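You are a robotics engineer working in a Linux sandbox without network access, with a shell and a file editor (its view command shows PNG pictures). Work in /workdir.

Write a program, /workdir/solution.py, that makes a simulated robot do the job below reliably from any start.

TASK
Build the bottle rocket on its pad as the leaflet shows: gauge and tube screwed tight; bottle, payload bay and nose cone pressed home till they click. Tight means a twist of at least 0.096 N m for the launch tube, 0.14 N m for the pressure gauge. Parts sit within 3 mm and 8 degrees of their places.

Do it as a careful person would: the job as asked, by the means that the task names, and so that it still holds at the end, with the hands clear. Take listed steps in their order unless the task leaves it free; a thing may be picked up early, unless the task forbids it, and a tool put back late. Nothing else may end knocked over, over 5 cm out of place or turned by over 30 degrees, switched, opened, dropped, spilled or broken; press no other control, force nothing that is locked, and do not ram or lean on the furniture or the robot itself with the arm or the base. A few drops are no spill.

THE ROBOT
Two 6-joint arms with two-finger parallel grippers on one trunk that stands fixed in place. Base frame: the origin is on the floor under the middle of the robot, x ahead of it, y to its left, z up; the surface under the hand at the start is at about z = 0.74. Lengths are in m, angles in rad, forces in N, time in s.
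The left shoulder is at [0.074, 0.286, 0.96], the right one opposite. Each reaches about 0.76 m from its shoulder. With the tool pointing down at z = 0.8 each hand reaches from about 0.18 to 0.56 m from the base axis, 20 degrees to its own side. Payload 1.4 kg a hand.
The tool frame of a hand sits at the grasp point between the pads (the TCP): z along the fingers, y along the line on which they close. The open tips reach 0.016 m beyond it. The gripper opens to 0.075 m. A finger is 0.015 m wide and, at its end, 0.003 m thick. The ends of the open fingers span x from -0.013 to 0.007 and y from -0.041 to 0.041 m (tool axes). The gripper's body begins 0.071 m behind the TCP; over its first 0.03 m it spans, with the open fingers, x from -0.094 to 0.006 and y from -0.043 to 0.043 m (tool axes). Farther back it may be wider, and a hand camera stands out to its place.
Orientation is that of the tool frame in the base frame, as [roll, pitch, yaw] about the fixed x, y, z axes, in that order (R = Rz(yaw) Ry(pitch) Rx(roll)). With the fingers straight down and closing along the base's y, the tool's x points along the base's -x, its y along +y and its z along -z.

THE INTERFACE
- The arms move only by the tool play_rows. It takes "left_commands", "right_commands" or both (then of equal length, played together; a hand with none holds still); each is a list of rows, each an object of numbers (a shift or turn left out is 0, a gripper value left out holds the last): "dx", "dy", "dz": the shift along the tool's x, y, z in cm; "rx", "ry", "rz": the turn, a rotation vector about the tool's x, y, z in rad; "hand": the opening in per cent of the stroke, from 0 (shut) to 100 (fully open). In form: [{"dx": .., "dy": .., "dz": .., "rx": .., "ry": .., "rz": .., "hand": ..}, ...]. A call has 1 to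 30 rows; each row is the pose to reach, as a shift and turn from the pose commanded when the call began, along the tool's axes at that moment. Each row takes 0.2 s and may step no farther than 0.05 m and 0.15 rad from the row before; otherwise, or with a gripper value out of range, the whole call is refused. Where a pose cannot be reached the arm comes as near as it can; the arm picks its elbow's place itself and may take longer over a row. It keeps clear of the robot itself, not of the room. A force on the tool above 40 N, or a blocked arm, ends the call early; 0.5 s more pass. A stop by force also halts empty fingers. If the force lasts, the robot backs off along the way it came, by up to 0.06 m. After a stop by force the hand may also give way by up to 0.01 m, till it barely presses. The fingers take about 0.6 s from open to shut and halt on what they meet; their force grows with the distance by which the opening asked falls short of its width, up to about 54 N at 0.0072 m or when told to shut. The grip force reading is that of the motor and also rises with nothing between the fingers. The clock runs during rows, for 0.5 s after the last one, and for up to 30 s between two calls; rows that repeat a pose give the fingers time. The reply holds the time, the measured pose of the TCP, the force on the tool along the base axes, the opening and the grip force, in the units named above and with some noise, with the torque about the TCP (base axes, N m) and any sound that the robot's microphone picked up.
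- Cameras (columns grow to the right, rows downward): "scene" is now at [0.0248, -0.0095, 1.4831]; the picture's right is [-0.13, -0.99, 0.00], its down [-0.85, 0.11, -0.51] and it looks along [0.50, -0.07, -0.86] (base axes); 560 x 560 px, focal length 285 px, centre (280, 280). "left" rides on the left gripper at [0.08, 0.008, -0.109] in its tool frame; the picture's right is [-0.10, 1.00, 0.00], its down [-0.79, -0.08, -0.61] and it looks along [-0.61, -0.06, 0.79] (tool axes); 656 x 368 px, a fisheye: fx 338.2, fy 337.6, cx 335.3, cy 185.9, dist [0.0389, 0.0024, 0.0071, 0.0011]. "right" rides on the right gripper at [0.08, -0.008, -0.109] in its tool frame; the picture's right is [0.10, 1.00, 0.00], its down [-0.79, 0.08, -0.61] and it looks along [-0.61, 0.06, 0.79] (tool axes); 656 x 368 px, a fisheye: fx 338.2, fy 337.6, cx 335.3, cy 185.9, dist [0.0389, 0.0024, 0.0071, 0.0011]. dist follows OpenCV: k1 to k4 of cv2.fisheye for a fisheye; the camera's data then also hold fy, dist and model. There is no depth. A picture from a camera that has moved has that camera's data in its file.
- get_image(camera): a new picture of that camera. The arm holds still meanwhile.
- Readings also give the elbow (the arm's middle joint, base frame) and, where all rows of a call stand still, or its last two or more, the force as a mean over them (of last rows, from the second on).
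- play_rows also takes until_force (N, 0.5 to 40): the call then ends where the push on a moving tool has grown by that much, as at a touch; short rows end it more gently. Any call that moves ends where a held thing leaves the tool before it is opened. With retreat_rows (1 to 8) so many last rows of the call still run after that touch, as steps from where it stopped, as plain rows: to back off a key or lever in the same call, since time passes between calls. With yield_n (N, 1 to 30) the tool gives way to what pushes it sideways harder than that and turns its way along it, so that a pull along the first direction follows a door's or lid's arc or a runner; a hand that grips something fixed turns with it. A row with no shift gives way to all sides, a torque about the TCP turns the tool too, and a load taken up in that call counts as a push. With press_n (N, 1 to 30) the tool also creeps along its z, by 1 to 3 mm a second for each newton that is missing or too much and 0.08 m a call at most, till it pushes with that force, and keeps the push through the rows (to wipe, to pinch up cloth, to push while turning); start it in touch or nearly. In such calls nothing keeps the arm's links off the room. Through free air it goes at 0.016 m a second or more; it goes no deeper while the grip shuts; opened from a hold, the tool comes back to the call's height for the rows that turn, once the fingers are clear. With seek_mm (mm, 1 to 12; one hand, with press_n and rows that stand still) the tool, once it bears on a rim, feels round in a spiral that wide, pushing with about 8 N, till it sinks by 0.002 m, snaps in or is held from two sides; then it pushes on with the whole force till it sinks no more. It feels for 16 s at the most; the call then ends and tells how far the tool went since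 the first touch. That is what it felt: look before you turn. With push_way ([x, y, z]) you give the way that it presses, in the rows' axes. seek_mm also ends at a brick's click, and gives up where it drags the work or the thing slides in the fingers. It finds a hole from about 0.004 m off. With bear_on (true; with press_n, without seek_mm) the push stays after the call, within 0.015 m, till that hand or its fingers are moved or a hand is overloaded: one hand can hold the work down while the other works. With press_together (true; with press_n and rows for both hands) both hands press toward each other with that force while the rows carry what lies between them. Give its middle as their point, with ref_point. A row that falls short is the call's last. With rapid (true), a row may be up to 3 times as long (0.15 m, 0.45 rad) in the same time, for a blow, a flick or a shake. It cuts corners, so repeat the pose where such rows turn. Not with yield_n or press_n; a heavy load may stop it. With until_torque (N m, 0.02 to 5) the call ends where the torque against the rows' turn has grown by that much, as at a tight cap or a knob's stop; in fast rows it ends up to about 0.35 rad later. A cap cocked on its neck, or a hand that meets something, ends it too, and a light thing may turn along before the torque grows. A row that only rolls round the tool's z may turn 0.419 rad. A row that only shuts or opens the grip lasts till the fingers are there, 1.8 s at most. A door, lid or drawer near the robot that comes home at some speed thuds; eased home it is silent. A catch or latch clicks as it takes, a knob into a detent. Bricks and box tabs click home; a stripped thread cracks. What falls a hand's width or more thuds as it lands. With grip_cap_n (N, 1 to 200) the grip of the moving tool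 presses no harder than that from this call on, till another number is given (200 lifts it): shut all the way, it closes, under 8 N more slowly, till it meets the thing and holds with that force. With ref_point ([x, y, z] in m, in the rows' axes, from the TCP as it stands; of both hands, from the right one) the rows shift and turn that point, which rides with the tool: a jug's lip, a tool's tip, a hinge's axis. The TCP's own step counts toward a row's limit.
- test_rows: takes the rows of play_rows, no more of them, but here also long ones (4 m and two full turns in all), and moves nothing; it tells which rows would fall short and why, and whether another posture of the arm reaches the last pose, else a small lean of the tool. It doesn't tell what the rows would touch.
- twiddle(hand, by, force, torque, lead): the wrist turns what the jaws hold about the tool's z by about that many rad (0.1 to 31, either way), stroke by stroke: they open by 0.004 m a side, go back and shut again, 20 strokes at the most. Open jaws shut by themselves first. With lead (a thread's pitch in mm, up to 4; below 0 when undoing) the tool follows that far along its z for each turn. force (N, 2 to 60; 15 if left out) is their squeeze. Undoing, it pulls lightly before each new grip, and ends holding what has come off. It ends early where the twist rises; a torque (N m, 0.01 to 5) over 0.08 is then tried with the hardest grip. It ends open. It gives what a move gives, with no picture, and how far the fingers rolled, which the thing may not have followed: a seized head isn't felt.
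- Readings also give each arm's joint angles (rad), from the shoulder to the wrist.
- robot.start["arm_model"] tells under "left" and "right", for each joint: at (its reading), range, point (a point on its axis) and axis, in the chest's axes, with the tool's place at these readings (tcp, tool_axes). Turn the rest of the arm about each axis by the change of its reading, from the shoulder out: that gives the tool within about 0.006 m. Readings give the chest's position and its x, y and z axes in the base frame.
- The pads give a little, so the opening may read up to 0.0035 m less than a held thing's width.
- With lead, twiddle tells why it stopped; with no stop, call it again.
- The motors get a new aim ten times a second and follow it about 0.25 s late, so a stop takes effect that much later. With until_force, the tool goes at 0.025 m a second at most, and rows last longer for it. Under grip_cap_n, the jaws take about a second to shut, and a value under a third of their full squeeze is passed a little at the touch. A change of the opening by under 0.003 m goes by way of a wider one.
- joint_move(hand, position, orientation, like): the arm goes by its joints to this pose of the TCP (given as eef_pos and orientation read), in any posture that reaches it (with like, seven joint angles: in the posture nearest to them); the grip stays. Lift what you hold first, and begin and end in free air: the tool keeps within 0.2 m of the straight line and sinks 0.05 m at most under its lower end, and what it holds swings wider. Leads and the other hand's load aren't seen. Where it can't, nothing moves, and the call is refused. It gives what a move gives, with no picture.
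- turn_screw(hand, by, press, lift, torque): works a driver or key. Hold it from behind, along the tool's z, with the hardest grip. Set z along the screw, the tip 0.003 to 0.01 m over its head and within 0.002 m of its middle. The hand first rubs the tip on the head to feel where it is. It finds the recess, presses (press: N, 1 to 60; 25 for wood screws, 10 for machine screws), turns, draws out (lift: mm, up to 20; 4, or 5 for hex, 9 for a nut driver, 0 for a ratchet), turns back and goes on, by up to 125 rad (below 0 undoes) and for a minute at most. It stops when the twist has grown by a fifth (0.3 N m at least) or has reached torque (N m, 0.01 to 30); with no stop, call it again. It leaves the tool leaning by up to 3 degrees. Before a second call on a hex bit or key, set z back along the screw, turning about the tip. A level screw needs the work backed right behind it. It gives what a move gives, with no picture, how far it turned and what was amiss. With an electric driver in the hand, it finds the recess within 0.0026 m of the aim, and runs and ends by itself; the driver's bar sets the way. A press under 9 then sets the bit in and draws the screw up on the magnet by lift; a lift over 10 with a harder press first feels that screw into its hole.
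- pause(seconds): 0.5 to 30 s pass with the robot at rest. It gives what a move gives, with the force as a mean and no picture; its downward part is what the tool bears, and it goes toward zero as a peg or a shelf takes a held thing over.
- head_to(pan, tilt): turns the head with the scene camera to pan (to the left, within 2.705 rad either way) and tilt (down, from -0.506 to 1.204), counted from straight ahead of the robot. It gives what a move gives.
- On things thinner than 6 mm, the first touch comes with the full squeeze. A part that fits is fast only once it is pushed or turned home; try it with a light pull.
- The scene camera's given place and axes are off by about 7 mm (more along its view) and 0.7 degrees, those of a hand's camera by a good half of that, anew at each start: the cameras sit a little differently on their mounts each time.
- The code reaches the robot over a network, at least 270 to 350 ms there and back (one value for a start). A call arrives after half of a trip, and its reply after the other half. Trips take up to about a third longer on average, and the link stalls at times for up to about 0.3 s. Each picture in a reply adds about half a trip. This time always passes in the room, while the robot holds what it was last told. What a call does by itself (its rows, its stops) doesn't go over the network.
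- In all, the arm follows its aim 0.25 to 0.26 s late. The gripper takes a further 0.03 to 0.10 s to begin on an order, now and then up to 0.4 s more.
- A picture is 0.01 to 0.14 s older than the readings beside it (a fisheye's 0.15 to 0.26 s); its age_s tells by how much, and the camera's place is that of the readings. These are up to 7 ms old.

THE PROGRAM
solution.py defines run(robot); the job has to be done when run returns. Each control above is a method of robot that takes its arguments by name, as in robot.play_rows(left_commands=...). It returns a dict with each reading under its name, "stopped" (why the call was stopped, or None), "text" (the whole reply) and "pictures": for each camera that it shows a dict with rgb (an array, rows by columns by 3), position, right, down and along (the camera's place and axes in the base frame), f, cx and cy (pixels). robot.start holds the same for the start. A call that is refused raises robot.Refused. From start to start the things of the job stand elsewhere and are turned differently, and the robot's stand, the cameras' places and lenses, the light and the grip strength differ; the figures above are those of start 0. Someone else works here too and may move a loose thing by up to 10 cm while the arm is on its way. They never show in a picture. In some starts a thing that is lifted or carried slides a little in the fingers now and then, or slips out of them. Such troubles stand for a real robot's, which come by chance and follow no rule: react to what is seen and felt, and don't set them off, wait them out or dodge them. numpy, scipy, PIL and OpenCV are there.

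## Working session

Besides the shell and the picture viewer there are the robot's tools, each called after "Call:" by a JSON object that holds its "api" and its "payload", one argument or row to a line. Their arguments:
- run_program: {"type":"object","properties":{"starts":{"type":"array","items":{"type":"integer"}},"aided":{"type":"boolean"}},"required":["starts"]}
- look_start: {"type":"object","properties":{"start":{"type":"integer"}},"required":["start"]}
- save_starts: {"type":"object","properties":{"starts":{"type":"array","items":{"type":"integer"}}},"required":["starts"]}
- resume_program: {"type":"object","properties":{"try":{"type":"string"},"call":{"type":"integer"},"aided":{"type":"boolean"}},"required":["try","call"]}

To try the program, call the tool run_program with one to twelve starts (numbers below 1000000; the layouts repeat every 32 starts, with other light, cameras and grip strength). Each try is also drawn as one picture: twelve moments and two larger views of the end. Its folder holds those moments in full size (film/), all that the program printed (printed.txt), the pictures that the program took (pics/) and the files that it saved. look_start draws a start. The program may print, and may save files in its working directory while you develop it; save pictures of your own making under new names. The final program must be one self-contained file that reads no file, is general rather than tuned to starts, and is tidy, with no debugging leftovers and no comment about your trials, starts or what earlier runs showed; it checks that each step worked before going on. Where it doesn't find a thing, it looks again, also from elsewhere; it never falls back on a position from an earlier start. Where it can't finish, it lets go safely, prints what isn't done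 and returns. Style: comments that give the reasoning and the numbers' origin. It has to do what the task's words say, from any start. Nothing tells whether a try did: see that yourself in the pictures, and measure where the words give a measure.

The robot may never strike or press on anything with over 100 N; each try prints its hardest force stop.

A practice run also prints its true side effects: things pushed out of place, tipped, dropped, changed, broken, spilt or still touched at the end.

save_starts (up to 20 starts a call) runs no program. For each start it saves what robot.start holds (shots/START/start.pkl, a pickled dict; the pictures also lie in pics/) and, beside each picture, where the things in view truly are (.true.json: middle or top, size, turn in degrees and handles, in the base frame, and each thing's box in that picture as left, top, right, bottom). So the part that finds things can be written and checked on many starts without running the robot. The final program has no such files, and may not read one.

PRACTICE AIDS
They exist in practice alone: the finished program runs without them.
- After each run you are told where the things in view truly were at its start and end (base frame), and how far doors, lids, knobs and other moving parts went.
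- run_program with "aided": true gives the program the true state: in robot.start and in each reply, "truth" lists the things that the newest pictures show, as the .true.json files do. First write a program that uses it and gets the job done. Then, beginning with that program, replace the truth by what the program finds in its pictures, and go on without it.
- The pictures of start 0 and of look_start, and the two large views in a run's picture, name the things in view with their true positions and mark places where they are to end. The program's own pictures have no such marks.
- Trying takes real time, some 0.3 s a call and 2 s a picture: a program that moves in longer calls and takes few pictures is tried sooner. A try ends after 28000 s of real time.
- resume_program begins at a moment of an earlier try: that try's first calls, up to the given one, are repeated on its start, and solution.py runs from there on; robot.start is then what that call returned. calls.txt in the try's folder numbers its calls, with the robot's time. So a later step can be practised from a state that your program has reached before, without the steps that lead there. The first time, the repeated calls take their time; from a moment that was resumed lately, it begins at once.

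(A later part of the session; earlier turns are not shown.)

```bash
cd /workdir && cat src/g_sight.py
```

```text
# ---------------------------------------------------------------------------
# Finding things and keeping track of them
# ---------------------------------------------------------------------------

# The colours by which each kind is sought, and the height and half width of that patch in mm.
# The large and striking come first, so that they are not taken for something smaller.
TELLTALES = dict(
    pad=(['green'], 22, 70), leaflet=(['green'], 41, 32), rack=(['wood', 'red'], 20, 55),
    stand=(['wood'], 20, 35), can=(['blue'], 35, 32), collar=(['yellow'], 28, 26),
    nose=(['red'], 45, 32), bay=(['white'], 22, 30), gauge=(['white', 'black'], 25, 20),
    chute=(['orange'], 22, 15), seal=(['black'], 5, 16), ballast=(['lead'], 12, 21),
    bottle=(['red'], 91, 22), tube=(['white'], 20, 14), fin=(['red'], 10, 22))
LEAFLET_PATCH = (0.143, 0.022, 0.041)       # its dark green picture of the rocket from above
FURNITURE = ('pad', 'leaflet', 'rack', 'stand')
PALE = ('tube', 'bay')      # on their shaded side these have the table's colour
FAINT = ('seal', 'bottle')  # their edges tell little: the one is mostly hidden, the other clear
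# Scores of View.match(): enough from one picture, enough from several, and proof of absence.
SURE, SEEN, UNSEEN = 0.5, 0.33, -0.15
AREA = (0.505, 0), (0.335, 0.63)      # the middle and the half sizes of where things are sought
first = operator.itemgetter(0)


def resting_poses(kind, fallen):
    """The ways in which a thing may stand or lie on a flat surface, its middle over the origin."""
    yaws = dict(can=np.arange(0, 90, 15), leaflet=np.arange(-115, -64, 5)).get(
        kind, np.arange(0, 360, 15) if kind in FURNITURE + ('fin',) else [0])
    turns = [rot_z(yaw * DEG) for yaw in yaws]
    if fallen and kind not in FURNITURE:
        if kind in ('gauge', 'collar', 'can', 'bottle', 'bay', 'ballast'):
            turns += [R @ rot_x(TURN / 2) for R in turns]
        rolls = dict(can=[45], fin=[0, 180]).get(kind, [0])
        leans = dict(gauge=[58, 90], collar=[97], nose=[90, 113]).get(kind, [90])
        turns += [rot_z(yaw * DEG) @ rot_x(tilt * DEG) @ rot_z(roll * DEG)
                  for yaw in range(0, 360, 20) for tilt in leans for roll in rolls]
    shape = SHAPES[kind]
    return [frame([*-(R @ shape.centre)[:2], -(shape.corners @ R[2]).min()], R) for R in turns]


class World:
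    def __init__(self, start, make_arm):
        self.state = state = Filter()
        self.arms = [make_arm(state, name, start) for name in ('left', 'right')]
        self.head = Node(state, None, camera_pose(start['pictures']['scene']))
        self.head_camera = Node(state, self.head, np.eye(4), six(5, 5, 8, 0.5, 0.5, 0.5))
        self.table_colours = {}
        self.parts = parts = {kind: Thing(state, kind) for kind in TELLTALES
                              if kind not in ('tube', 'fin')}
        parts['socket'] = Thing(state, 'socket', parts['pad'], frame(SOCKET_PLACE),
                                six(1, 1, 0.3, 0, 0, 0))
        parts['stud'] = Thing(state, 'stud', parts['pad'], frame(STUD_PLACE), six(2, 2, 0.5, 0, 0, 0))
        parts['tube'] = Thing(state, 'tube', parts['stand'], STAND_HOLE, six(2, 2, 0.5, 1, 1, 0))
        self.fins = [Thing(state, 'fin', parts['rack'], slot, six(2, 1, 0.3, 1, 0.3, 1))
                     for slot in RACK_SLOTS]
        parts['rocket'] = Thing(state, 'rocket', parts['socket'])     # the room that it will take up
        parts['rocket'].found = False
        self.things = [*parts.values(), *self.fins]
        self.scores = {}
        self.setbacks = 0       # how often the present step has gone wrong
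        self.footprint = []     # places where things have stood, which therefore are table

    def bodies(self, camera, without=()):
        return ([body for arm in self.arms for body in arm.bodies(camera) if body[2] not in without]
                + [(thing.shape, thing.pose(), thing) for thing in self.things
                   if thing.known() and thing not in without] + [(TRUNK, np.eye(4), None)])

    def group(self, node):
        """A node with all that rides on it."""
        return [node] + [t for t in self.things if t is not node and t.found and t.rides_on(node)]

    def ground(self, p):
        """The height of what a loose thing would lie on at p."""
        pad = self.parts['pad']
        on_pad = pad.found and (abs(carry(inv(pad.local), p)[:2]) < pad.shape.high[:2]).all()
        return TABLE + PAD_TOP * on_pad

    def posture(self):
        return [(arm.q, arm.gap) for arm in self.arms], self.head.local

    def revisit(self, views):
        """Each of some views in turn, with the robot as it stood for that picture."""
        now = self.posture()
        for view in [*views, None]:
            joints, self.head.local = view.posture if view else now
            for arm, (arm.q, arm.gap) in zip(self.arms, joints):
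                arm.correct(0)
            if view:
                yield view

    def study(self, picture, camera, focus=(), widely=False):
        """Learn from a picture. The things in focus are checked more closely than the rest.
        A loose thing that is not where it was is sought all over the picture."""
        view = View(picture, camera, self.posture())
        self.table_colours[camera] = view.read_colours(self.bodies(camera),
                                                       self.table_colours.get(camera))
        self.scores, hints, nodes = {}, {}, []
        fingers = camera.parent.fingers if widely and camera is not self.head_camera else []
        for node in fingers + self.things:
            if node in fingers or node.known() and self.worth_fitting(view, node, focus):
                if self.track(view, node, node in focus, hints):
                    nodes.append(node)
        self.fit(view, [n for n in nodes if n in fingers or n.known()], hints)
        for thing in self.things:
            if thing in focus and (thing in nodes or thing in self.scores):
                self.scrutinise(view, thing)
            score = self.scores.get(thing, 1) * thing.found
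            if thing.parent is None and score < (SEEN if thing in focus else UNSEEN):
                self.find(thing, [view], SURE, thing.touched)
        return view

    @staticmethod
    def worth_fitting(view, thing, focus):
        middle = thing.middle()
        pixels = thing.shape.radius * view.scale(middle)
        near = any(t.rides_on(thing) for t in focus) or view.scale(middle) > 600 or not focus
        return thing.kind != 'leaflet' and near and pixels > 4 and view.shows(view.project(middle), -0.7 * pixels)

    def pixel_spread(self, view, node, X, own=False):
        """The covariance of where X shows in the picture; with own, from the node's place alone."""
        J = view.slopes(np.array([X, X]), np.eye(2)) @ (node.jacobian() - view.camera.jacobian())
        at = node.at if own else slice(None)
        return J[:, at] @ self.state.P[at, at] @ J[:, at].T

    def track(self, view, node, closely, hints):
        """Check by its colours where a node shows. Returns whether its edges should be fitted."""
        X = carry(node.pose(), node.shape.centre)
        loose = isinstance(node, Thing) and not isinstance(node.parent, Thing)
        if isinstance(node, Thing) and not (loose or closely):
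            if np.trace(self.pixel_spread(view, node, X, own=True)) < 3 ** 2:
                return True
        spread = self.pixel_spread(view, node, X)
        reach = 3 * math.sqrt(np.linalg.eigvalsh(spread)[1]) + 3 + loose * 0.012 * view.scale(X)
        group = self.group(node)
        score, share, shift, noise = view.match([(n.shape, n.pose(), n) for n in group],
                                                self.bodies(view.camera, group), min(reach, 70))
        if shift is None or share < 0.2:
            return False
        if share > 0.4:
            self.scores[node] = score
        if score < 0.15:
            return score > -0.1 and (np.trace(spread) < 3 ** 2 or closely and node.kind not in FAINT)
        if loose and shift @ np.linalg.solve(spread + noise, shift) > 3.5 ** 2:
            if node.parent is None:
                node.blur(six(15, 15, 0, 0, 0, 5))
            elif node.parent is view.camera.parent:
                node.blur(six(8, 0.3, 8, 0.3, 8, 0.3))      # it has slid between the pads
            else:
                return True
        hints[node] = node.shape.centre, view.project(X) + shift, noise
        return True

    @staticmethod
    def lose(thing):
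        thing.last_place = thing.place()
        thing.parent, thing.found, thing.built = None, False, False

    def trial(self, view, thing, T, reach, detail=26):
        """How well a thing shows within reach of the pose T: the score, its weight as evidence,
        the best pose, and a hint for fit()."""
        group, X = self.group(thing), carry(T, thing.shape.centre)
        pixels = view.scale(X) * thing.shape.radius
        if not view.shows(view.project(X), -0.5 * pixels):
            return 0, 0, T, None
        score, share, shift, noise = view.match(
            [(n.shape, T @ inv(thing.pose()) @ n.pose(), None) for n in group],
            self.bodies(view.camera, group), reach * view.scale(X) + 2, detail)
        if shift is None or share < (0.3 if thing.kind in FURNITURE else 0.5):
            return 0, 0, T, None
        uv = view.project(X) + shift
        return (score, share * min(1, pixels / 16), shifted(T, view.on_plane(uv, X[2]) - X),
                (thing.shape.centre, uv, noise))

    def free(self, thing, T):
        """Whether a thing could be at T without reaching deep into another."""
        points = carry(T, np.vstack([thing.shape.skin, thing.shape.centre]))
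        return all(t.shape.distance(carry(inv(t.pose()), points)).min() > -0.005
                   for t in self.things if t.known() and not t.rides_on(thing))

    def ways_to_rest(self, view, thing, uv, fallen):
        """Scores and poses in which a thing might show about a pixel: the best first, and each
        unlike those before it."""
        poses, reach = resting_poses(thing.kind, fallen), min(0.5 * thing.shape.radius + 0.01, 0.07)
        floor = TABLE if thing.kind in FURNITURE else self.ground(view.on_plane(uv, TABLE + 0.02))
        tried, given = [], []
        for T in poses:
            patch = carry(T, LEAFLET_PATCH if thing.kind == 'leaflet' else thing.shape.centre)
            up = patch[2] if fallen else TELLTALES[thing.kind][1] * MM
            T = shifted(T, [*(view.on_plane(uv, floor + up) - patch)[:2], floor])
            tried.append(self.trial(view, thing, T, reach, 16))
        for _, _, T, _ in sorted(tried, key=first, reverse=True):
            alike = [norm(offset(T, P)[3:]) for P in given if abs(P[2, 2] - T[2, 2]) < 0.2]
            if len(alike) < 3 and min(alike, default=9) > 25 * DEG:
                given.append(T)
                score, weight, T, _ = max(
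                    (self.trial(view, thing, swung(T, carry(T, thing.shape.centre), rot_z(yaw * DEG)), 0.3 * reach)
                     for yaw in ((0, -5, 5) if len(poses) > 1 else (0,))), key=first)
                yield score * weight ** 0.3, T

    def sightings(self, view, thing, fallen):
        """The poses, with their scores, in which a thing would best explain patches of its colour."""
        colours, height, half = TELLTALES[thing.kind]
        for uv in self.patches(view, self.bodies(view.camera, self.group(thing)), colours, height * MM, half * MM):
            score, T = next(self.ways_to_rest(view, thing, uv, fallen))
            if score > 0.05 and (abs(T[:2, 3] - AREA[0]) < AREA[1]).all() and (
                    thing.kind in FURNITURE or self.free(thing, T)):
                yield score, T

    def poll(self, thing, T, views):
        """The mean score of a pose in some views, and each view's trial."""
        votes = [self.trial(view, thing, T, 0.008) for view in self.revisit(views)]
        scores, weights = np.array([vote[:2] for vote in votes]).T
        return scores @ weights / (weights.sum() + 0.1), votes

    def find(self, thing, views, needed=SEEN, fallen=True):
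        """Put a thing where some views agree best that it is, if they do agree on a place."""
        haunts = thing.seat.haunts() if thing.seat and not thing.found else []
        poses = [thing.pose()] * thing.found + [thing.seat.base.pose() @ local for local in haunts]
        polls = [self.poll(thing, T, views) for T in poses]
        if max(map(first, polls), default=0) < SURE + 0.1:
            for _, T in sorted((sighting for view in self.revisit(views)
                                for sighting in self.sightings(view, thing, fallen)), key=first)[::-1]:
                apart = [norm(offset(T, P) / six(15, 15, 15, 30, 30, 30)) for P in poses]
                if len(poses) < 5 + len(haunts) and min(apart, default=9) > 1:
                    score, votes = self.poll(thing, T, views)
                    letdowns = sum(norm(carry(T, thing.shape.centre) - p) < 0.025 for p in thing.missed_at)
                    poses.append(T)
                    polls.append((score * 0.8 ** letdowns, votes))
        self.polls = [(round(float(s), 2), T[:2, 3].round(2).tolist()) for (s, _), T in zip(polls, poses)] #DEV
        top = max(map(first, polls), default=-1)
        if top < needed or thing.found and top < polls[0][0] + 0.1:
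            return
        # Between places whose colours do about equally well, the edges decide.
        rivals = [i for i, (score, _) in enumerate(polls) if score >= max(needed, top - 0.2)]
        best = rivals[0] if len(rivals) == 1 else max(rivals, key=lambda i: self.merit(
            self.anchor, thing, None, poses[i], six(10, 10, 2, 3, 3, 6), views))
        score, votes = polls[best]
        if best < len(haunts):
            self.anchor(thing, thing.seat.base, haunts[best], six(3, 3, 4, 8, 8, 4), views)
        else:
            ranked = sorted(zip(views, votes), key=lambda p: p[1][0] * p[1][1], reverse=True)
            T = ranked[0][1][2]
            if fallen:
                T = self.which_way_up(thing, T, [view for view, _ in ranked[:4]], None if score > SURE else 0)
                if T is None:
                    return
            self.set_down(thing, T, views)
            self.footprint.append(thing.place()[:2])
        self.scores[thing] = score

    def merit(self, place, *arguments):
        """What anchor() or set_down() would return; nothing is changed."""
        with self.state.supposing():
            return place(*arguments)

    def anchor(self, thing, base, local, sigma, views):
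        """Place a thing afresh and fit it to some views. Returns how much of its edges shows in them."""
        thing.put(base, local, sigma, carry(local, thing.shape.centre))
        thing.found, support = True, 0
        for view, (score, _, _, hint) in zip(self.revisit(views), self.poll(thing, thing.pose(), views)[1]):
            if score > SEEN / 2 or hint and thing.kind in PALE:
                self.fit(view, self.group(thing), {thing: hint} if score > SEEN / 2 else {})
                support += view.support(thing, self.bodies(view.camera)).sum()
        return support

    def set_down(self, thing, T, views):
        """As anchor(), for a loose thing that rests about as T has it."""
        upright = abs(T[2, 2]) > 0.999
        if not upright or len(resting_poses(thing.kind, False)) > 1:
            T = max((swung(T, carry(T, thing.shape.centre), rot_z(yaw * DEG)) for yaw in (0, -3, 3, -7, 7)),
                    key=lambda T: self.poll(thing, T, views)[0])
        return self.anchor(thing, None, T, six(30, 30, 0.1, 0, 0, 8) if upright else six(30, 30, 2, 4, 4, 12), views)

    def which_way_up(self, thing, T, views, support=None):
        """Colours tell well where a thing is, but edges tell better how it lies. Returns the way of
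        resting about T whose edges show best; or None, if T's support is not clearly outdone."""

        def lead(P):
            return 1 if P[2, 2] < 0.9 else 1.1 if thing.touched else 2

        options = [T]
        for view in self.revisit(views[:1]):
            uv = view.project(carry(T, thing.shape.centre))
            options += [P for _, P in self.ways_to_rest(view, thing, uv, True)]
        merits = [lead(P) * self.merit(self.set_down, thing, P, views) for P in options]
        self.merits = [(round(lean(P) / DEG), round(heading(P[:3, 2]) / DEG), round(float(self.poll(thing, P, views)[0]), 2), round(float(m))) for P, m in zip(options, merits)] #DEV
        if support is None or max(merits) > 1.2 * lead(T) * max(support, 5):
            return options[np.argmax(merits)]
        return None

    def scrutinise(self, view, thing):
        """Settle by its edges what the colours leave in doubt about a thing that is seen from close by."""
        support = view.support(thing, self.bodies(view.camera))
        if thing.parent is None and (thing.touched or support.mean() < 0.2):
            T = self.which_way_up(thing, thing.pose(), [view], support.sum())
            if T is not None:
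                self.set_down(thing, T, [view])
                self.scores[thing] = self.poll(thing, thing.pose(), [view])[0]
        elif thing.parent in self.arms and len(support) > 30:
            # It may have slid or tipped between the pads by more than the fit can follow.
            slides = (0, -7, 7) * bool(thing.kind != 'seal' or support.mean() < 0.12)
            tips = (-12, 12, -24, 24, -38, 38) * bool(support.mean() < 0.12)
            self.reconsider(view, thing, support, six(4, 0.4, 4, 0.7, 5, 0.7),
                            [shifted(thing.local, mm * MM * thing.parent.tool[2, :3]) for mm in slides]
                            + [swung(thing.local, np.zeros(3), rot_y(a * DEG)) for a in tips])
        elif thing.kind == 'can' and thing.built and len(support) > 30:
            # A fin that bears on its rim can cock it on the collar.
            cocked = [swung(shifted(thing.local, 0.003 * UP), CAN_PIVOT, rot(12 * DEG * level(a * DEG)))
                      for a in range(0, 360, 45)]
            self.reconsider(view, thing, support, six(3, 3, 2, 4, 4, 5), cocked * bool(support.mean() < 0.17))
            self.mind_the_grooves(view, thing)
        elif thing.kind == 'seal' and thing.parent and thing in self.scores:
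            # The shadow at the socket's foot can pass for it, so only the very spot counts.
            self.scores[thing] = self.trial(view, thing, thing.pose(), 0.001)[0]
        if thing.kind not in FAINT:     # in deep shade or glare, its edges still show that it is there
            support = view.support(thing, self.bodies(view.camera))
            if len(support) > 20:
                self.scores[thing] = max(self.scores.get(thing, -1), 2.5 * (support.mean() - 0.03))

    def reconsider(self, view, thing, support, sigma, options):
        """Move a thing to one of some other places on its parent, if its edges show clearly better there."""
        merits = [self.merit(self.anchor, thing, thing.parent, local, sigma, [view]) for local in options]
        if max(merits, default=0) > max(0.18 * len(support), 1.6 * support.sum() + 8):
            note('  reconsider', thing.kind, len(support), round(support.sum()), np.round(merits)) #DEV
            self.anchor(thing, thing.parent, options[np.argmax(merits)], sigma, [view])
            self.scores[thing] = self.poll(thing, thing.pose(), [view])[0]

    def mind_the_grooves(self, view, can):
        """The rails' edges lie so close together that the fit can settle on the wrong ones. The groove
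        down each rail is unmistakable: it is darker than the lips on both sides of it."""
        turns = np.arange(-30, 31) * 0.5 * DEG
        bodies, T = self.bodies(view.camera), can.pose()
        facing = unit(carry(inv(T), view.camera.place()) * [1, 1, 0])
        spots = np.array([(x, y, z) for z in range(16, 51, 3) for x, y in ((36.5, 0), (38, -5.3), (38, 5.3))]) * MM
        darker, count = np.zeros((2, len(turns)))
        for rail in (rail for rail in RAILS if rail[:3, 0] @ facing > 0.6):
            uv = view.project(carry(spun(T, turns + heading(rail[:3, 0])), spots))
            bare = (view.shows(uv, 2) & (view.like(COLOURS.index('red'), uv) < 0.5)
                    & (view.cast(bodies, uv)[1] == [owner for _, _, owner in bodies].index(can)))
            light = np.log(cv2.remap(view.rgb, np.float32(uv), None, cv2.INTER_LINEAR).sum(-1) + 24)
            light, bare = light.reshape(len(turns), -1, 3), bare.reshape(len(turns), -1, 3).all(-1)
            darker += ((light[..., 1:].min(-1) - light[..., 0]) * bare).sum(1)
            count += bare.sum(1)
        darker /= np.maximum(count, 8)
        turn = turns[darker.argmax()]
        if darker.max() > max(0.55, 2 * darker[len(turns) // 2]) and abs(turn) > 2.2 * DEG and lean(can.local) < COCKED:
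            note('  grooves %.1f %.2f' % (turn / DEG, darker.max())) #DEV
            self.anchor(can, can.parent, spun(can.local, turn), six(0.5, 0.5, 0.6, 0.5, 0.5, 1), [view])

    @staticmethod
    def patches(view, bodies, colours, height, half):
        """The pixels of up to three patches of these colours that no known body accounts for."""
        cell = max(0.004, half / 4)
        xy = grid(np.subtract(*AREA) - 0.03, (np.add(AREA[1], 0.03) * 2 / cell).astype(int), cell)
        uv = view.project(np.dstack([xy, np.full(xy.shape[:2], TABLE + height)]))
        like = np.max([view.like(COLOURS.index(c), uv) for c in colours], 0) * view.shows(uv)
        likely = like > 0.3
        like[likely] -= view.like(view.cast(bodies, uv[likely])[3], uv[likely])
        like = np.float32(np.maximum(like, 0) * likely)
        inner, outer = (cv2.GaussianBlur(like, (0, 0), k * half / cell) for k in (0.55, 1.5))
        contrast = inner - outer
        peaks = (contrast >= cv2.dilate(contrast, np.ones((7, 7)))) & (contrast > 0.08)
        return uv[peaks][np.argsort(-contrast[peaks])[:3]]

    def fit(self, view, nodes, hints):
        """Update the filter with the nodes' edges, seeking them ever nearer to where they should be."""
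        if not nodes:
            return
        state, total, samples = self.state, np.zeros(len(self.state.P)), {}
        for i, reach in enumerate((0, 8, 5, 3, 2, 2)):
            if i in (1, 3):
                samples = view.outlines(nodes, self.bodies(view.camera))
            H, b, camera = np.zeros_like(state.P), np.zeros_like(total), view.camera.jacobian()
            for node in nodes:
                A, g = self.evidence(view, node, samples.get(node), hints.get(node), reach)
                J = node.jacobian() - camera
                H += J.T @ A @ J
                b += J.T @ g
            P = np.linalg.solve(np.eye(len(H)) + state.P @ H, state.P)
            step = P @ (b + H @ total) - total
            state.correct(step)
            total += step
        state.P = (P + P.T) / 2

    @staticmethod
    def evidence(view, node, samples, hint, reach):
        """What the picture says of a node's twist against the camera: information matrix and vector."""
        T = node.pose()
        A, g = np.zeros((6, 6)), np.zeros(6)
        if samples and len(samples[0]) > 5:
            edges, colours, side = samples
            X, uv, normal, _ = view.edge_places(T, edges)
            miss, quality = view.find_edges(uv, normal, colours, reach)
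            noise = 0.3 * reach
            weight = quality / (1 + (miss / noise) ** 2) ** 1.5 / noise ** 2
            # Blur makes an outline seem up to 0.4 pixels too wide or narrow all round.
            rows = np.c_[view.slopes(X, normal), side]
            A, g = rows.T * weight @ rows, rows.T @ (weight * miss)
            share = A[:6, 6] / (A[6, 6] + 0.4 ** -2)
            A, g = A[:6, :6] - np.outer(share, A[6, :6]), g[:6] - share * g[6]
        if hint:
            X = carry(T, hint[0])
            rows = view.slopes(np.array([X, X]), np.eye(2))
            miss = hint[1] - view.project(X)
            doubt = 1 + (reach > 0) * miss @ np.linalg.solve(hint[2], miss) / 2
            weighted = np.linalg.solve(hint[2] * doubt, rows)
            A, g = A + rows.T @ weighted, g + weighted.T @ miss
        # However many edges agree, the model's own errors set a floor to what they can tell.
        X = carry(T, node.shape.centre)
        ray = X - view.camera.place()
        across, turn = 0.15 * MM + 0.3 / view.scale(X), 0.1 * DEG + 0.2 * MM / node.shape.radius
        along = across + norm(ray) * (0.002 + 0.25 * MM / node.shape.radius)
        floor = pose_twists(X, onto(UP, ray)) * [across, across, along, *[turn] * 3]
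        damp = np.linalg.inv(np.eye(6) + A @ floor @ floor.T)
        return damp @ A, damp @ g
```

```bash
cd /workdir && cat src/i_arm.py src/k_scout.py
```

```text
# ---------------------------------------------------------------------------
# Moving an arm
# ---------------------------------------------------------------------------

class Arm(ArmModel):
    """The poses given to these methods are where the tool is to be in truth."""

    def __init__(self, robot, state, name, start):
        super().__init__(state, name, start)
        self.robot = robot
        self.command = self.reading
        self.lead = np.zeros(6)     # what is added to a command, against sag and friction
        self.opening = STROKE
        self.parked = False
        self.stopped, self.heard = None, ''
        self.adrift, self.joint_angles = False, None

    def play(self, commands, **options):
        """Play poses as the motors count them. Returns False if that was stopped on the way."""
        self.parked = False
        for first in range(0, len(commands), 30):
            batch = commands[first:first + 30]
            steps = inv(self.command) @ np.array(batch)
            rows = [dict(zip(('dx', 'dy', 'dz', 'rx', 'ry', 'rz', 'hand'),
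                             map(float, (*100 * D[:3, 3], *rotvec(D), 100 * self.opening / STROKE))))
                    for D in steps]
            try:
                reply = self.robot.play_rows(**{f'{self.name}_commands': rows}, **options)
            except self.robot.Refused as refusal:
                raise Trouble(f'a move of the {self.name} arm was refused: {refusal}') from None
            self.read(reply)
            self.command, self.joint_angles = batch[-1], reply[f'{self.name}_joint angles']
            self.heard += str(reply.get('heard') or '')
            self.stopped = reply['stopped'] or ('out of reach' in reply['text'] and 'out of reach')
            if self.stopped:
                self.command, self.adrift = self.reading, True
                return False
        return True

    def take_bearings(self):
        """After a stop, rows count from where the tool was at that moment, which is not told. Half a
        degree of doubt is 5 mm at arm's length. A move by the joints is given outright, and ends that."""
        here = self.reading
        with contextlib.suppress(self.robot.Refused):
            self.read(self.robot.joint_move(
                hand=self.name, position=here[:3, 3].tolist(), like=list(self.joint_angles),
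                orientation=Rotation.from_matrix(here[:3, :3]).as_euler('xyz').tolist()))
            self.command, self.adrift = here, False

    def follow(self, q, pace=0.045, hold=0, **options):
        """Go along joint readings, at most pace (one figure, or one for each) in a row's time."""
        poses = np.concatenate([[self.command], nudged(forward(self.side, q)[2], self.lead)])
        steps = inv(poses[:-1]) @ poses[1:]
        pace = np.broadcast_to(pace, len(q))
        # A row may step 0.05 m and 0.15 rad; slow rows turn more slowly too.
        time = np.r_[0, np.cumsum(np.maximum(
            norm(steps[:, :3, 3]) / pace, norm(rotvec(steps)) / np.minimum(0.13, 8 * pace)) + 1e-9)]
        commands = []
        for t in np.linspace(0, time[-1], math.ceil(time[-1]) + 1)[1:]:
            i = min(np.searchsorted(time, t), len(q)) - 1
            share = (t - time[i]) / (time[i + 1] - time[i])
            commands.append(nudged(poses[i], share * offset(poses[i], poses[i + 1])))
        return self.play(commands + commands[-1:] * hold, **options)

    def reach(self, poses):
        q = self.solve(np.array(poses))
        if slack(q).min() < 0:
            raise Trouble(f'out of the {self.name} arm\'s reach')
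        return q

    def line(self, T, pace=0.015):
        """Go straight to T."""
        if not self.follow(self.reach([T]), pace):
            raise Trouble(f'the {self.name} arm was stopped: {self.stopped}')

    def settle(self, T, across=0.001, along=0.002, tries=4, pace=0.015):
        """Go straight to T, and correct until the readings agree: across and along the upright.
        The height is corrected only once, as the fingers may be standing on something."""
        self.line(T, pace)
        for again in range(tries):
            miss = offset(self.tool, T)
            if norm(miss[:2]) < across and (abs(miss[2]) < along or again) and norm(miss[3:]) < 0.012:
                return
            self.trim(T, [0.7, 0.7, 0, 0.7, 0.7, 0.7] if again else [0.9, 0.9, 0.9, 0.7, 0.7, 0.7])
            self.line(T, pace)

    def trim(self, T, share=0.9, point=None):
        """From now on, make up for a share of the tool's miss of T, as it shows at some point."""
        miss = offset(self.tool, T)
        lever = np.zeros(3) if point is None else point - self.tool[:3, 3]
        miss[:3] += np.cross(miss[3:], lever)
        miss *= share
        miss[:3] -= np.cross(miss[3:], lever)
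        self.lead = np.clip(self.lead + miss, -LEAD_LIMIT, LEAD_LIMIT)

    def press(self, T, point, force):
        """With the tool at T, bear down on a point with so many N.

        Each joint is sent as far beyond as its share of the load calls for. A command that merely
        lay lower would also push outward, and cock the part."""
        torques = np.cross(self.axes, point - self.points) @ (-force * UP)
        if not self.follow(self.reach([T]) + torques / STIFFNESS, 0.008, hold=1):
            raise Trouble(f'the {self.name} arm was stopped: {self.stopped}')

    def grip(self, opening, squeeze=None):
        """Bring the fingers to an opening, pressing with no more than a squeeze in N on the way."""
        self.opening = min(opening, STROKE)
        self.play([self.command] * (6 if squeeze else 2), **({'grip_cap_n': squeeze} if squeeze else {}))

    def roll_lag(self):
        """By how much the last joint trails its command, clockwise."""
        return (inverse(self.side, self.command) - self.q)[5]

    def ease(self):
        """Stop pushing against whatever the hand has met."""
        self.follow(self.q[None], 0.015)


LEAD_LIMIT = six(10, 10, 14, 2, 2, 2)       # more than sag and friction call for
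STIFFNESS = np.array([120, 120, 120, 45, 11, 11])   # of the joints, in N m for each rad of lag


# ---------------------------------------------------------------------------
# Looking and moving about
# ---------------------------------------------------------------------------

class Scout:
    def __init__(self, robot):
        self.robot = robot
        self.world = World(robot.start, functools.partial(Arm, robot))
        self.arms, self.parts = self.world.arms, self.world.parts

    def look(self, arm, *focus, widely=False):
        picture = self.robot.get_image(camera=arm.name)['pictures'][arm.name]
        return self.world.study(picture, arm.camera, focus, widely)

    def look_closely(self, *focus):
        """Look with each hand that is out over the table. The view from the side has the last word."""
        scores, views = {}, []
        for arm in sorted(self.arms, key=lambda arm: arm is not focus[0].parent):
            if not arm.parked:
                views.append(self.look(arm, *focus))
                scores.update({t: max(s, scores.get(t, -1)) for t, s in self.world.scores.items()})
        self.world.scores = scores
        return views

    def other(self, arm):
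        return self.arms[self.arms[0] is arm]

    def look_from_above(self):
        for arm in self.arms:
            self.park(arm)
        picture = self.robot.get_image(camera='scene')['pictures']['scene']
        self.world.head.local = camera_pose(picture)
        return self.world.study(picture, self.world.head_camera)

    def travel(self, arm, T):
        """Go to T by a clear way, the other arm having made room."""
        self.park(self.other(arm))
        self.move(arm, T)

    def move(self, arm, T):
        if arm.adrift:
            arm.take_bearings()
        space = Space(self.world, arm, loaded=True)
        gap = max(arm.gap, arm.opening)
        q = space.path(arm.reach([T])[0], gap)
        arm.lead = np.array([0, 0, SAG, 0, 0, 0])
        if not arm.follow(q, np.clip(0.005 + 1.2 * space.clearance(q, gap), 0.008, 0.045)):
            raise Trouble(f'the {arm.name} arm was stopped: {arm.stopped}')

    def park(self, arm):
        if not arm.parked and not any(thing.parent is arm for thing in self.world.things):
            self.move(arm, self.post(arm, 65, 0.27, 1.0, 10, 65))
            arm.parked = True

    @staticmethod
    def post(arm, bearing, out, z, tilt, facing):
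        """A pose by bearing and distance from the shoulder; degrees count to the arm's own side."""
        place = shoulder(arm.side) + out * level(arm.side * bearing * DEG)
        return frame([*place[:2], z], pointing(arm.side * facing * DEG, tilt * DEG))

    def lend_an_eye(self, arm, thing, moves):
        """Bring the other hand's camera to where it sees a held thing's foot across the view of
        the holding hand, which tells depth poorly. It leaves room for some moves of that hand."""
        helper, foot = self.other(arm), thing.place()
        way, far, dip, aside, tilt = np.array(list(itertools.product(
            np.arange(0, 360, 15) * DEG, (0.2, 0.25, 0.3, 0.36), np.array([15, 25, 35, 45]) * DEG,
            np.array([-35, 0, 35]) * DEG, np.array([10, 22, 34, 46]) * DEG))).T
        rays = np.cos(dip)[:, None] * level(way) - np.sin(dip)[:, None] * UP
        tools = frame(foot - far[:, None] * rays, pointing(way + aside, tilt)) @ frame(-helper.camera.local[:3, 3])
        x, y, z = np.einsum('nij,ni->jn', (tools @ helper.camera.local)[:, :3, :3], rays)
        across, down = abs(np.arctan2(x, z)) / DEG, np.arctan2(y, z) / DEG
        # The fingers fill the middle of the picture's lower half.
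        shown = (across < 38) & (down > -20) & (down < np.where(across > 26, 8, -9))
        q = helper.solve(tools)
        able = shown & (slack(q) > 0.15)
        rays, far, tools, q = rays[able], far[able], tools[able], q[able]
        if not len(q):
            return
        space = Space(self.world, helper)
        space.other = np.vstack([space.other + [*move, 0] for move in (np.zeros(3), *moves)])
        worth = norm(np.cross(rays, unit(foot - arm.camera.place()))) / (far + 0.1)
        bodies = arm.bodies(helper.camera) + [(t.shape, t.pose(), t) for t in self.world.things
                                              if t.known() and t is not thing]
        points, best = carry(thing.pose(), thing.shape.skin), []
        for i in np.argsort(-worth):
            if len(best) < 25 and space.clearance(q[i:i + 1], helper.gap)[0] > 0.025:
                eye = (tools[i] @ helper.camera.local)[:3, 3]
                hidden = cast(bodies, eye, unit(points - eye))[0] < norm(points - eye) - 0.003
                best.append((worth[i] * (1 - hidden.mean()), i))
        for worth, i in sorted(best)[:-4:-1]:
            with contextlib.suppress(Trouble):
                note(f'helper worth {worth:.1f} far {far[i]}') #DEV
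                return self.move(helper, tools[i])

    def survey(self):
        """Find everything. Seeing the same things from many postures also tells the arms' errors."""
        world = self.world
        self.polls = {} #DEV
        self.robot.head_to(pan=0, tilt=0.95)
        views = [self.look_from_above()]
        for arm, post in itertools.product(self.arms, SURVEY):
            for kind in LANDMARKS:
                if not self.parts[kind].found:
                    world.find(self.parts[kind], views[-1:], SURE, fallen=False)
            self.travel(arm, self.post(arm, *post))
            views.append(self.look(arm, widely=True))
        # What shows surely is placed first, so that no doubtful thing can take its place.
        things = [self.parts[kind] for kind in TELLTALES if kind not in ('tube', 'fin')]
        for needed, fallen in (SURE, False), (SEEN, True), (SEEN / 2, False):
            for thing in things:
                if needed == SURE or not thing.found:
                    world.find(thing, views, needed, fallen)
                    self.polls[thing.kind] = world.polls #DEV

    def seek(self, thing):
        """Find a thing, if it has been lost sight of: from above, then from ever more sides.
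        Whatever else is missing is sought along with it."""
        if thing.known():
            return
        note(f'=== seek {thing.kind}') #DEV
        views = [self.look_from_above()]
        last = thing.last_place if thing.last_place is not None else self.parts['pad'].place()
        posts = sorted(((arm, self.post(arm, *post)) for arm in self.arms for post in SURVEY),
                       key=lambda p: norm(carry(p[1], [-0.08, 0, 0.2]) - last))
        for count, (arm, T) in enumerate(posts, 1):
            with contextlib.suppress(Trouble):
                self.travel(arm, shifted(T, 0.02 * UP))
                views.append(self.look(arm))
            # After setbacks it may be a look-alike that is found first, so more views are waited for.
            if count % 2 or count < 2 * min(self.world.setbacks, 5):
                continue
            for lost in self.world.things:
                if not lost.found and lost.kind != 'rocket':
                    self.world.find(lost, views, np.interp(count, (2, 8, 12), (SURE, SEEN, 0.7 * SEEN)))
                    note('  find', lost.kind, self.world.polls, lost.parent and lost.parent.kind) #DEV
            if thing.known():
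                return
        raise Trouble(f'the {thing.kind} is not to be seen')


SAG = 0.003
LANDMARKS = ('pad', 'rack', 'stand', 'can', 'collar', 'nose')
SURVEY = [(45, 0.2, 0.97, 0, 20), (15, 0.38, 0.97, 4, -60), (-30, 0.43, 0.97, 12, -55),
          (0, 0.36, 1.0, 28, -5), (-15, 0.32, 0.97, 0, 10), (-45, 0.2, 0.97, 0, 5)]
```

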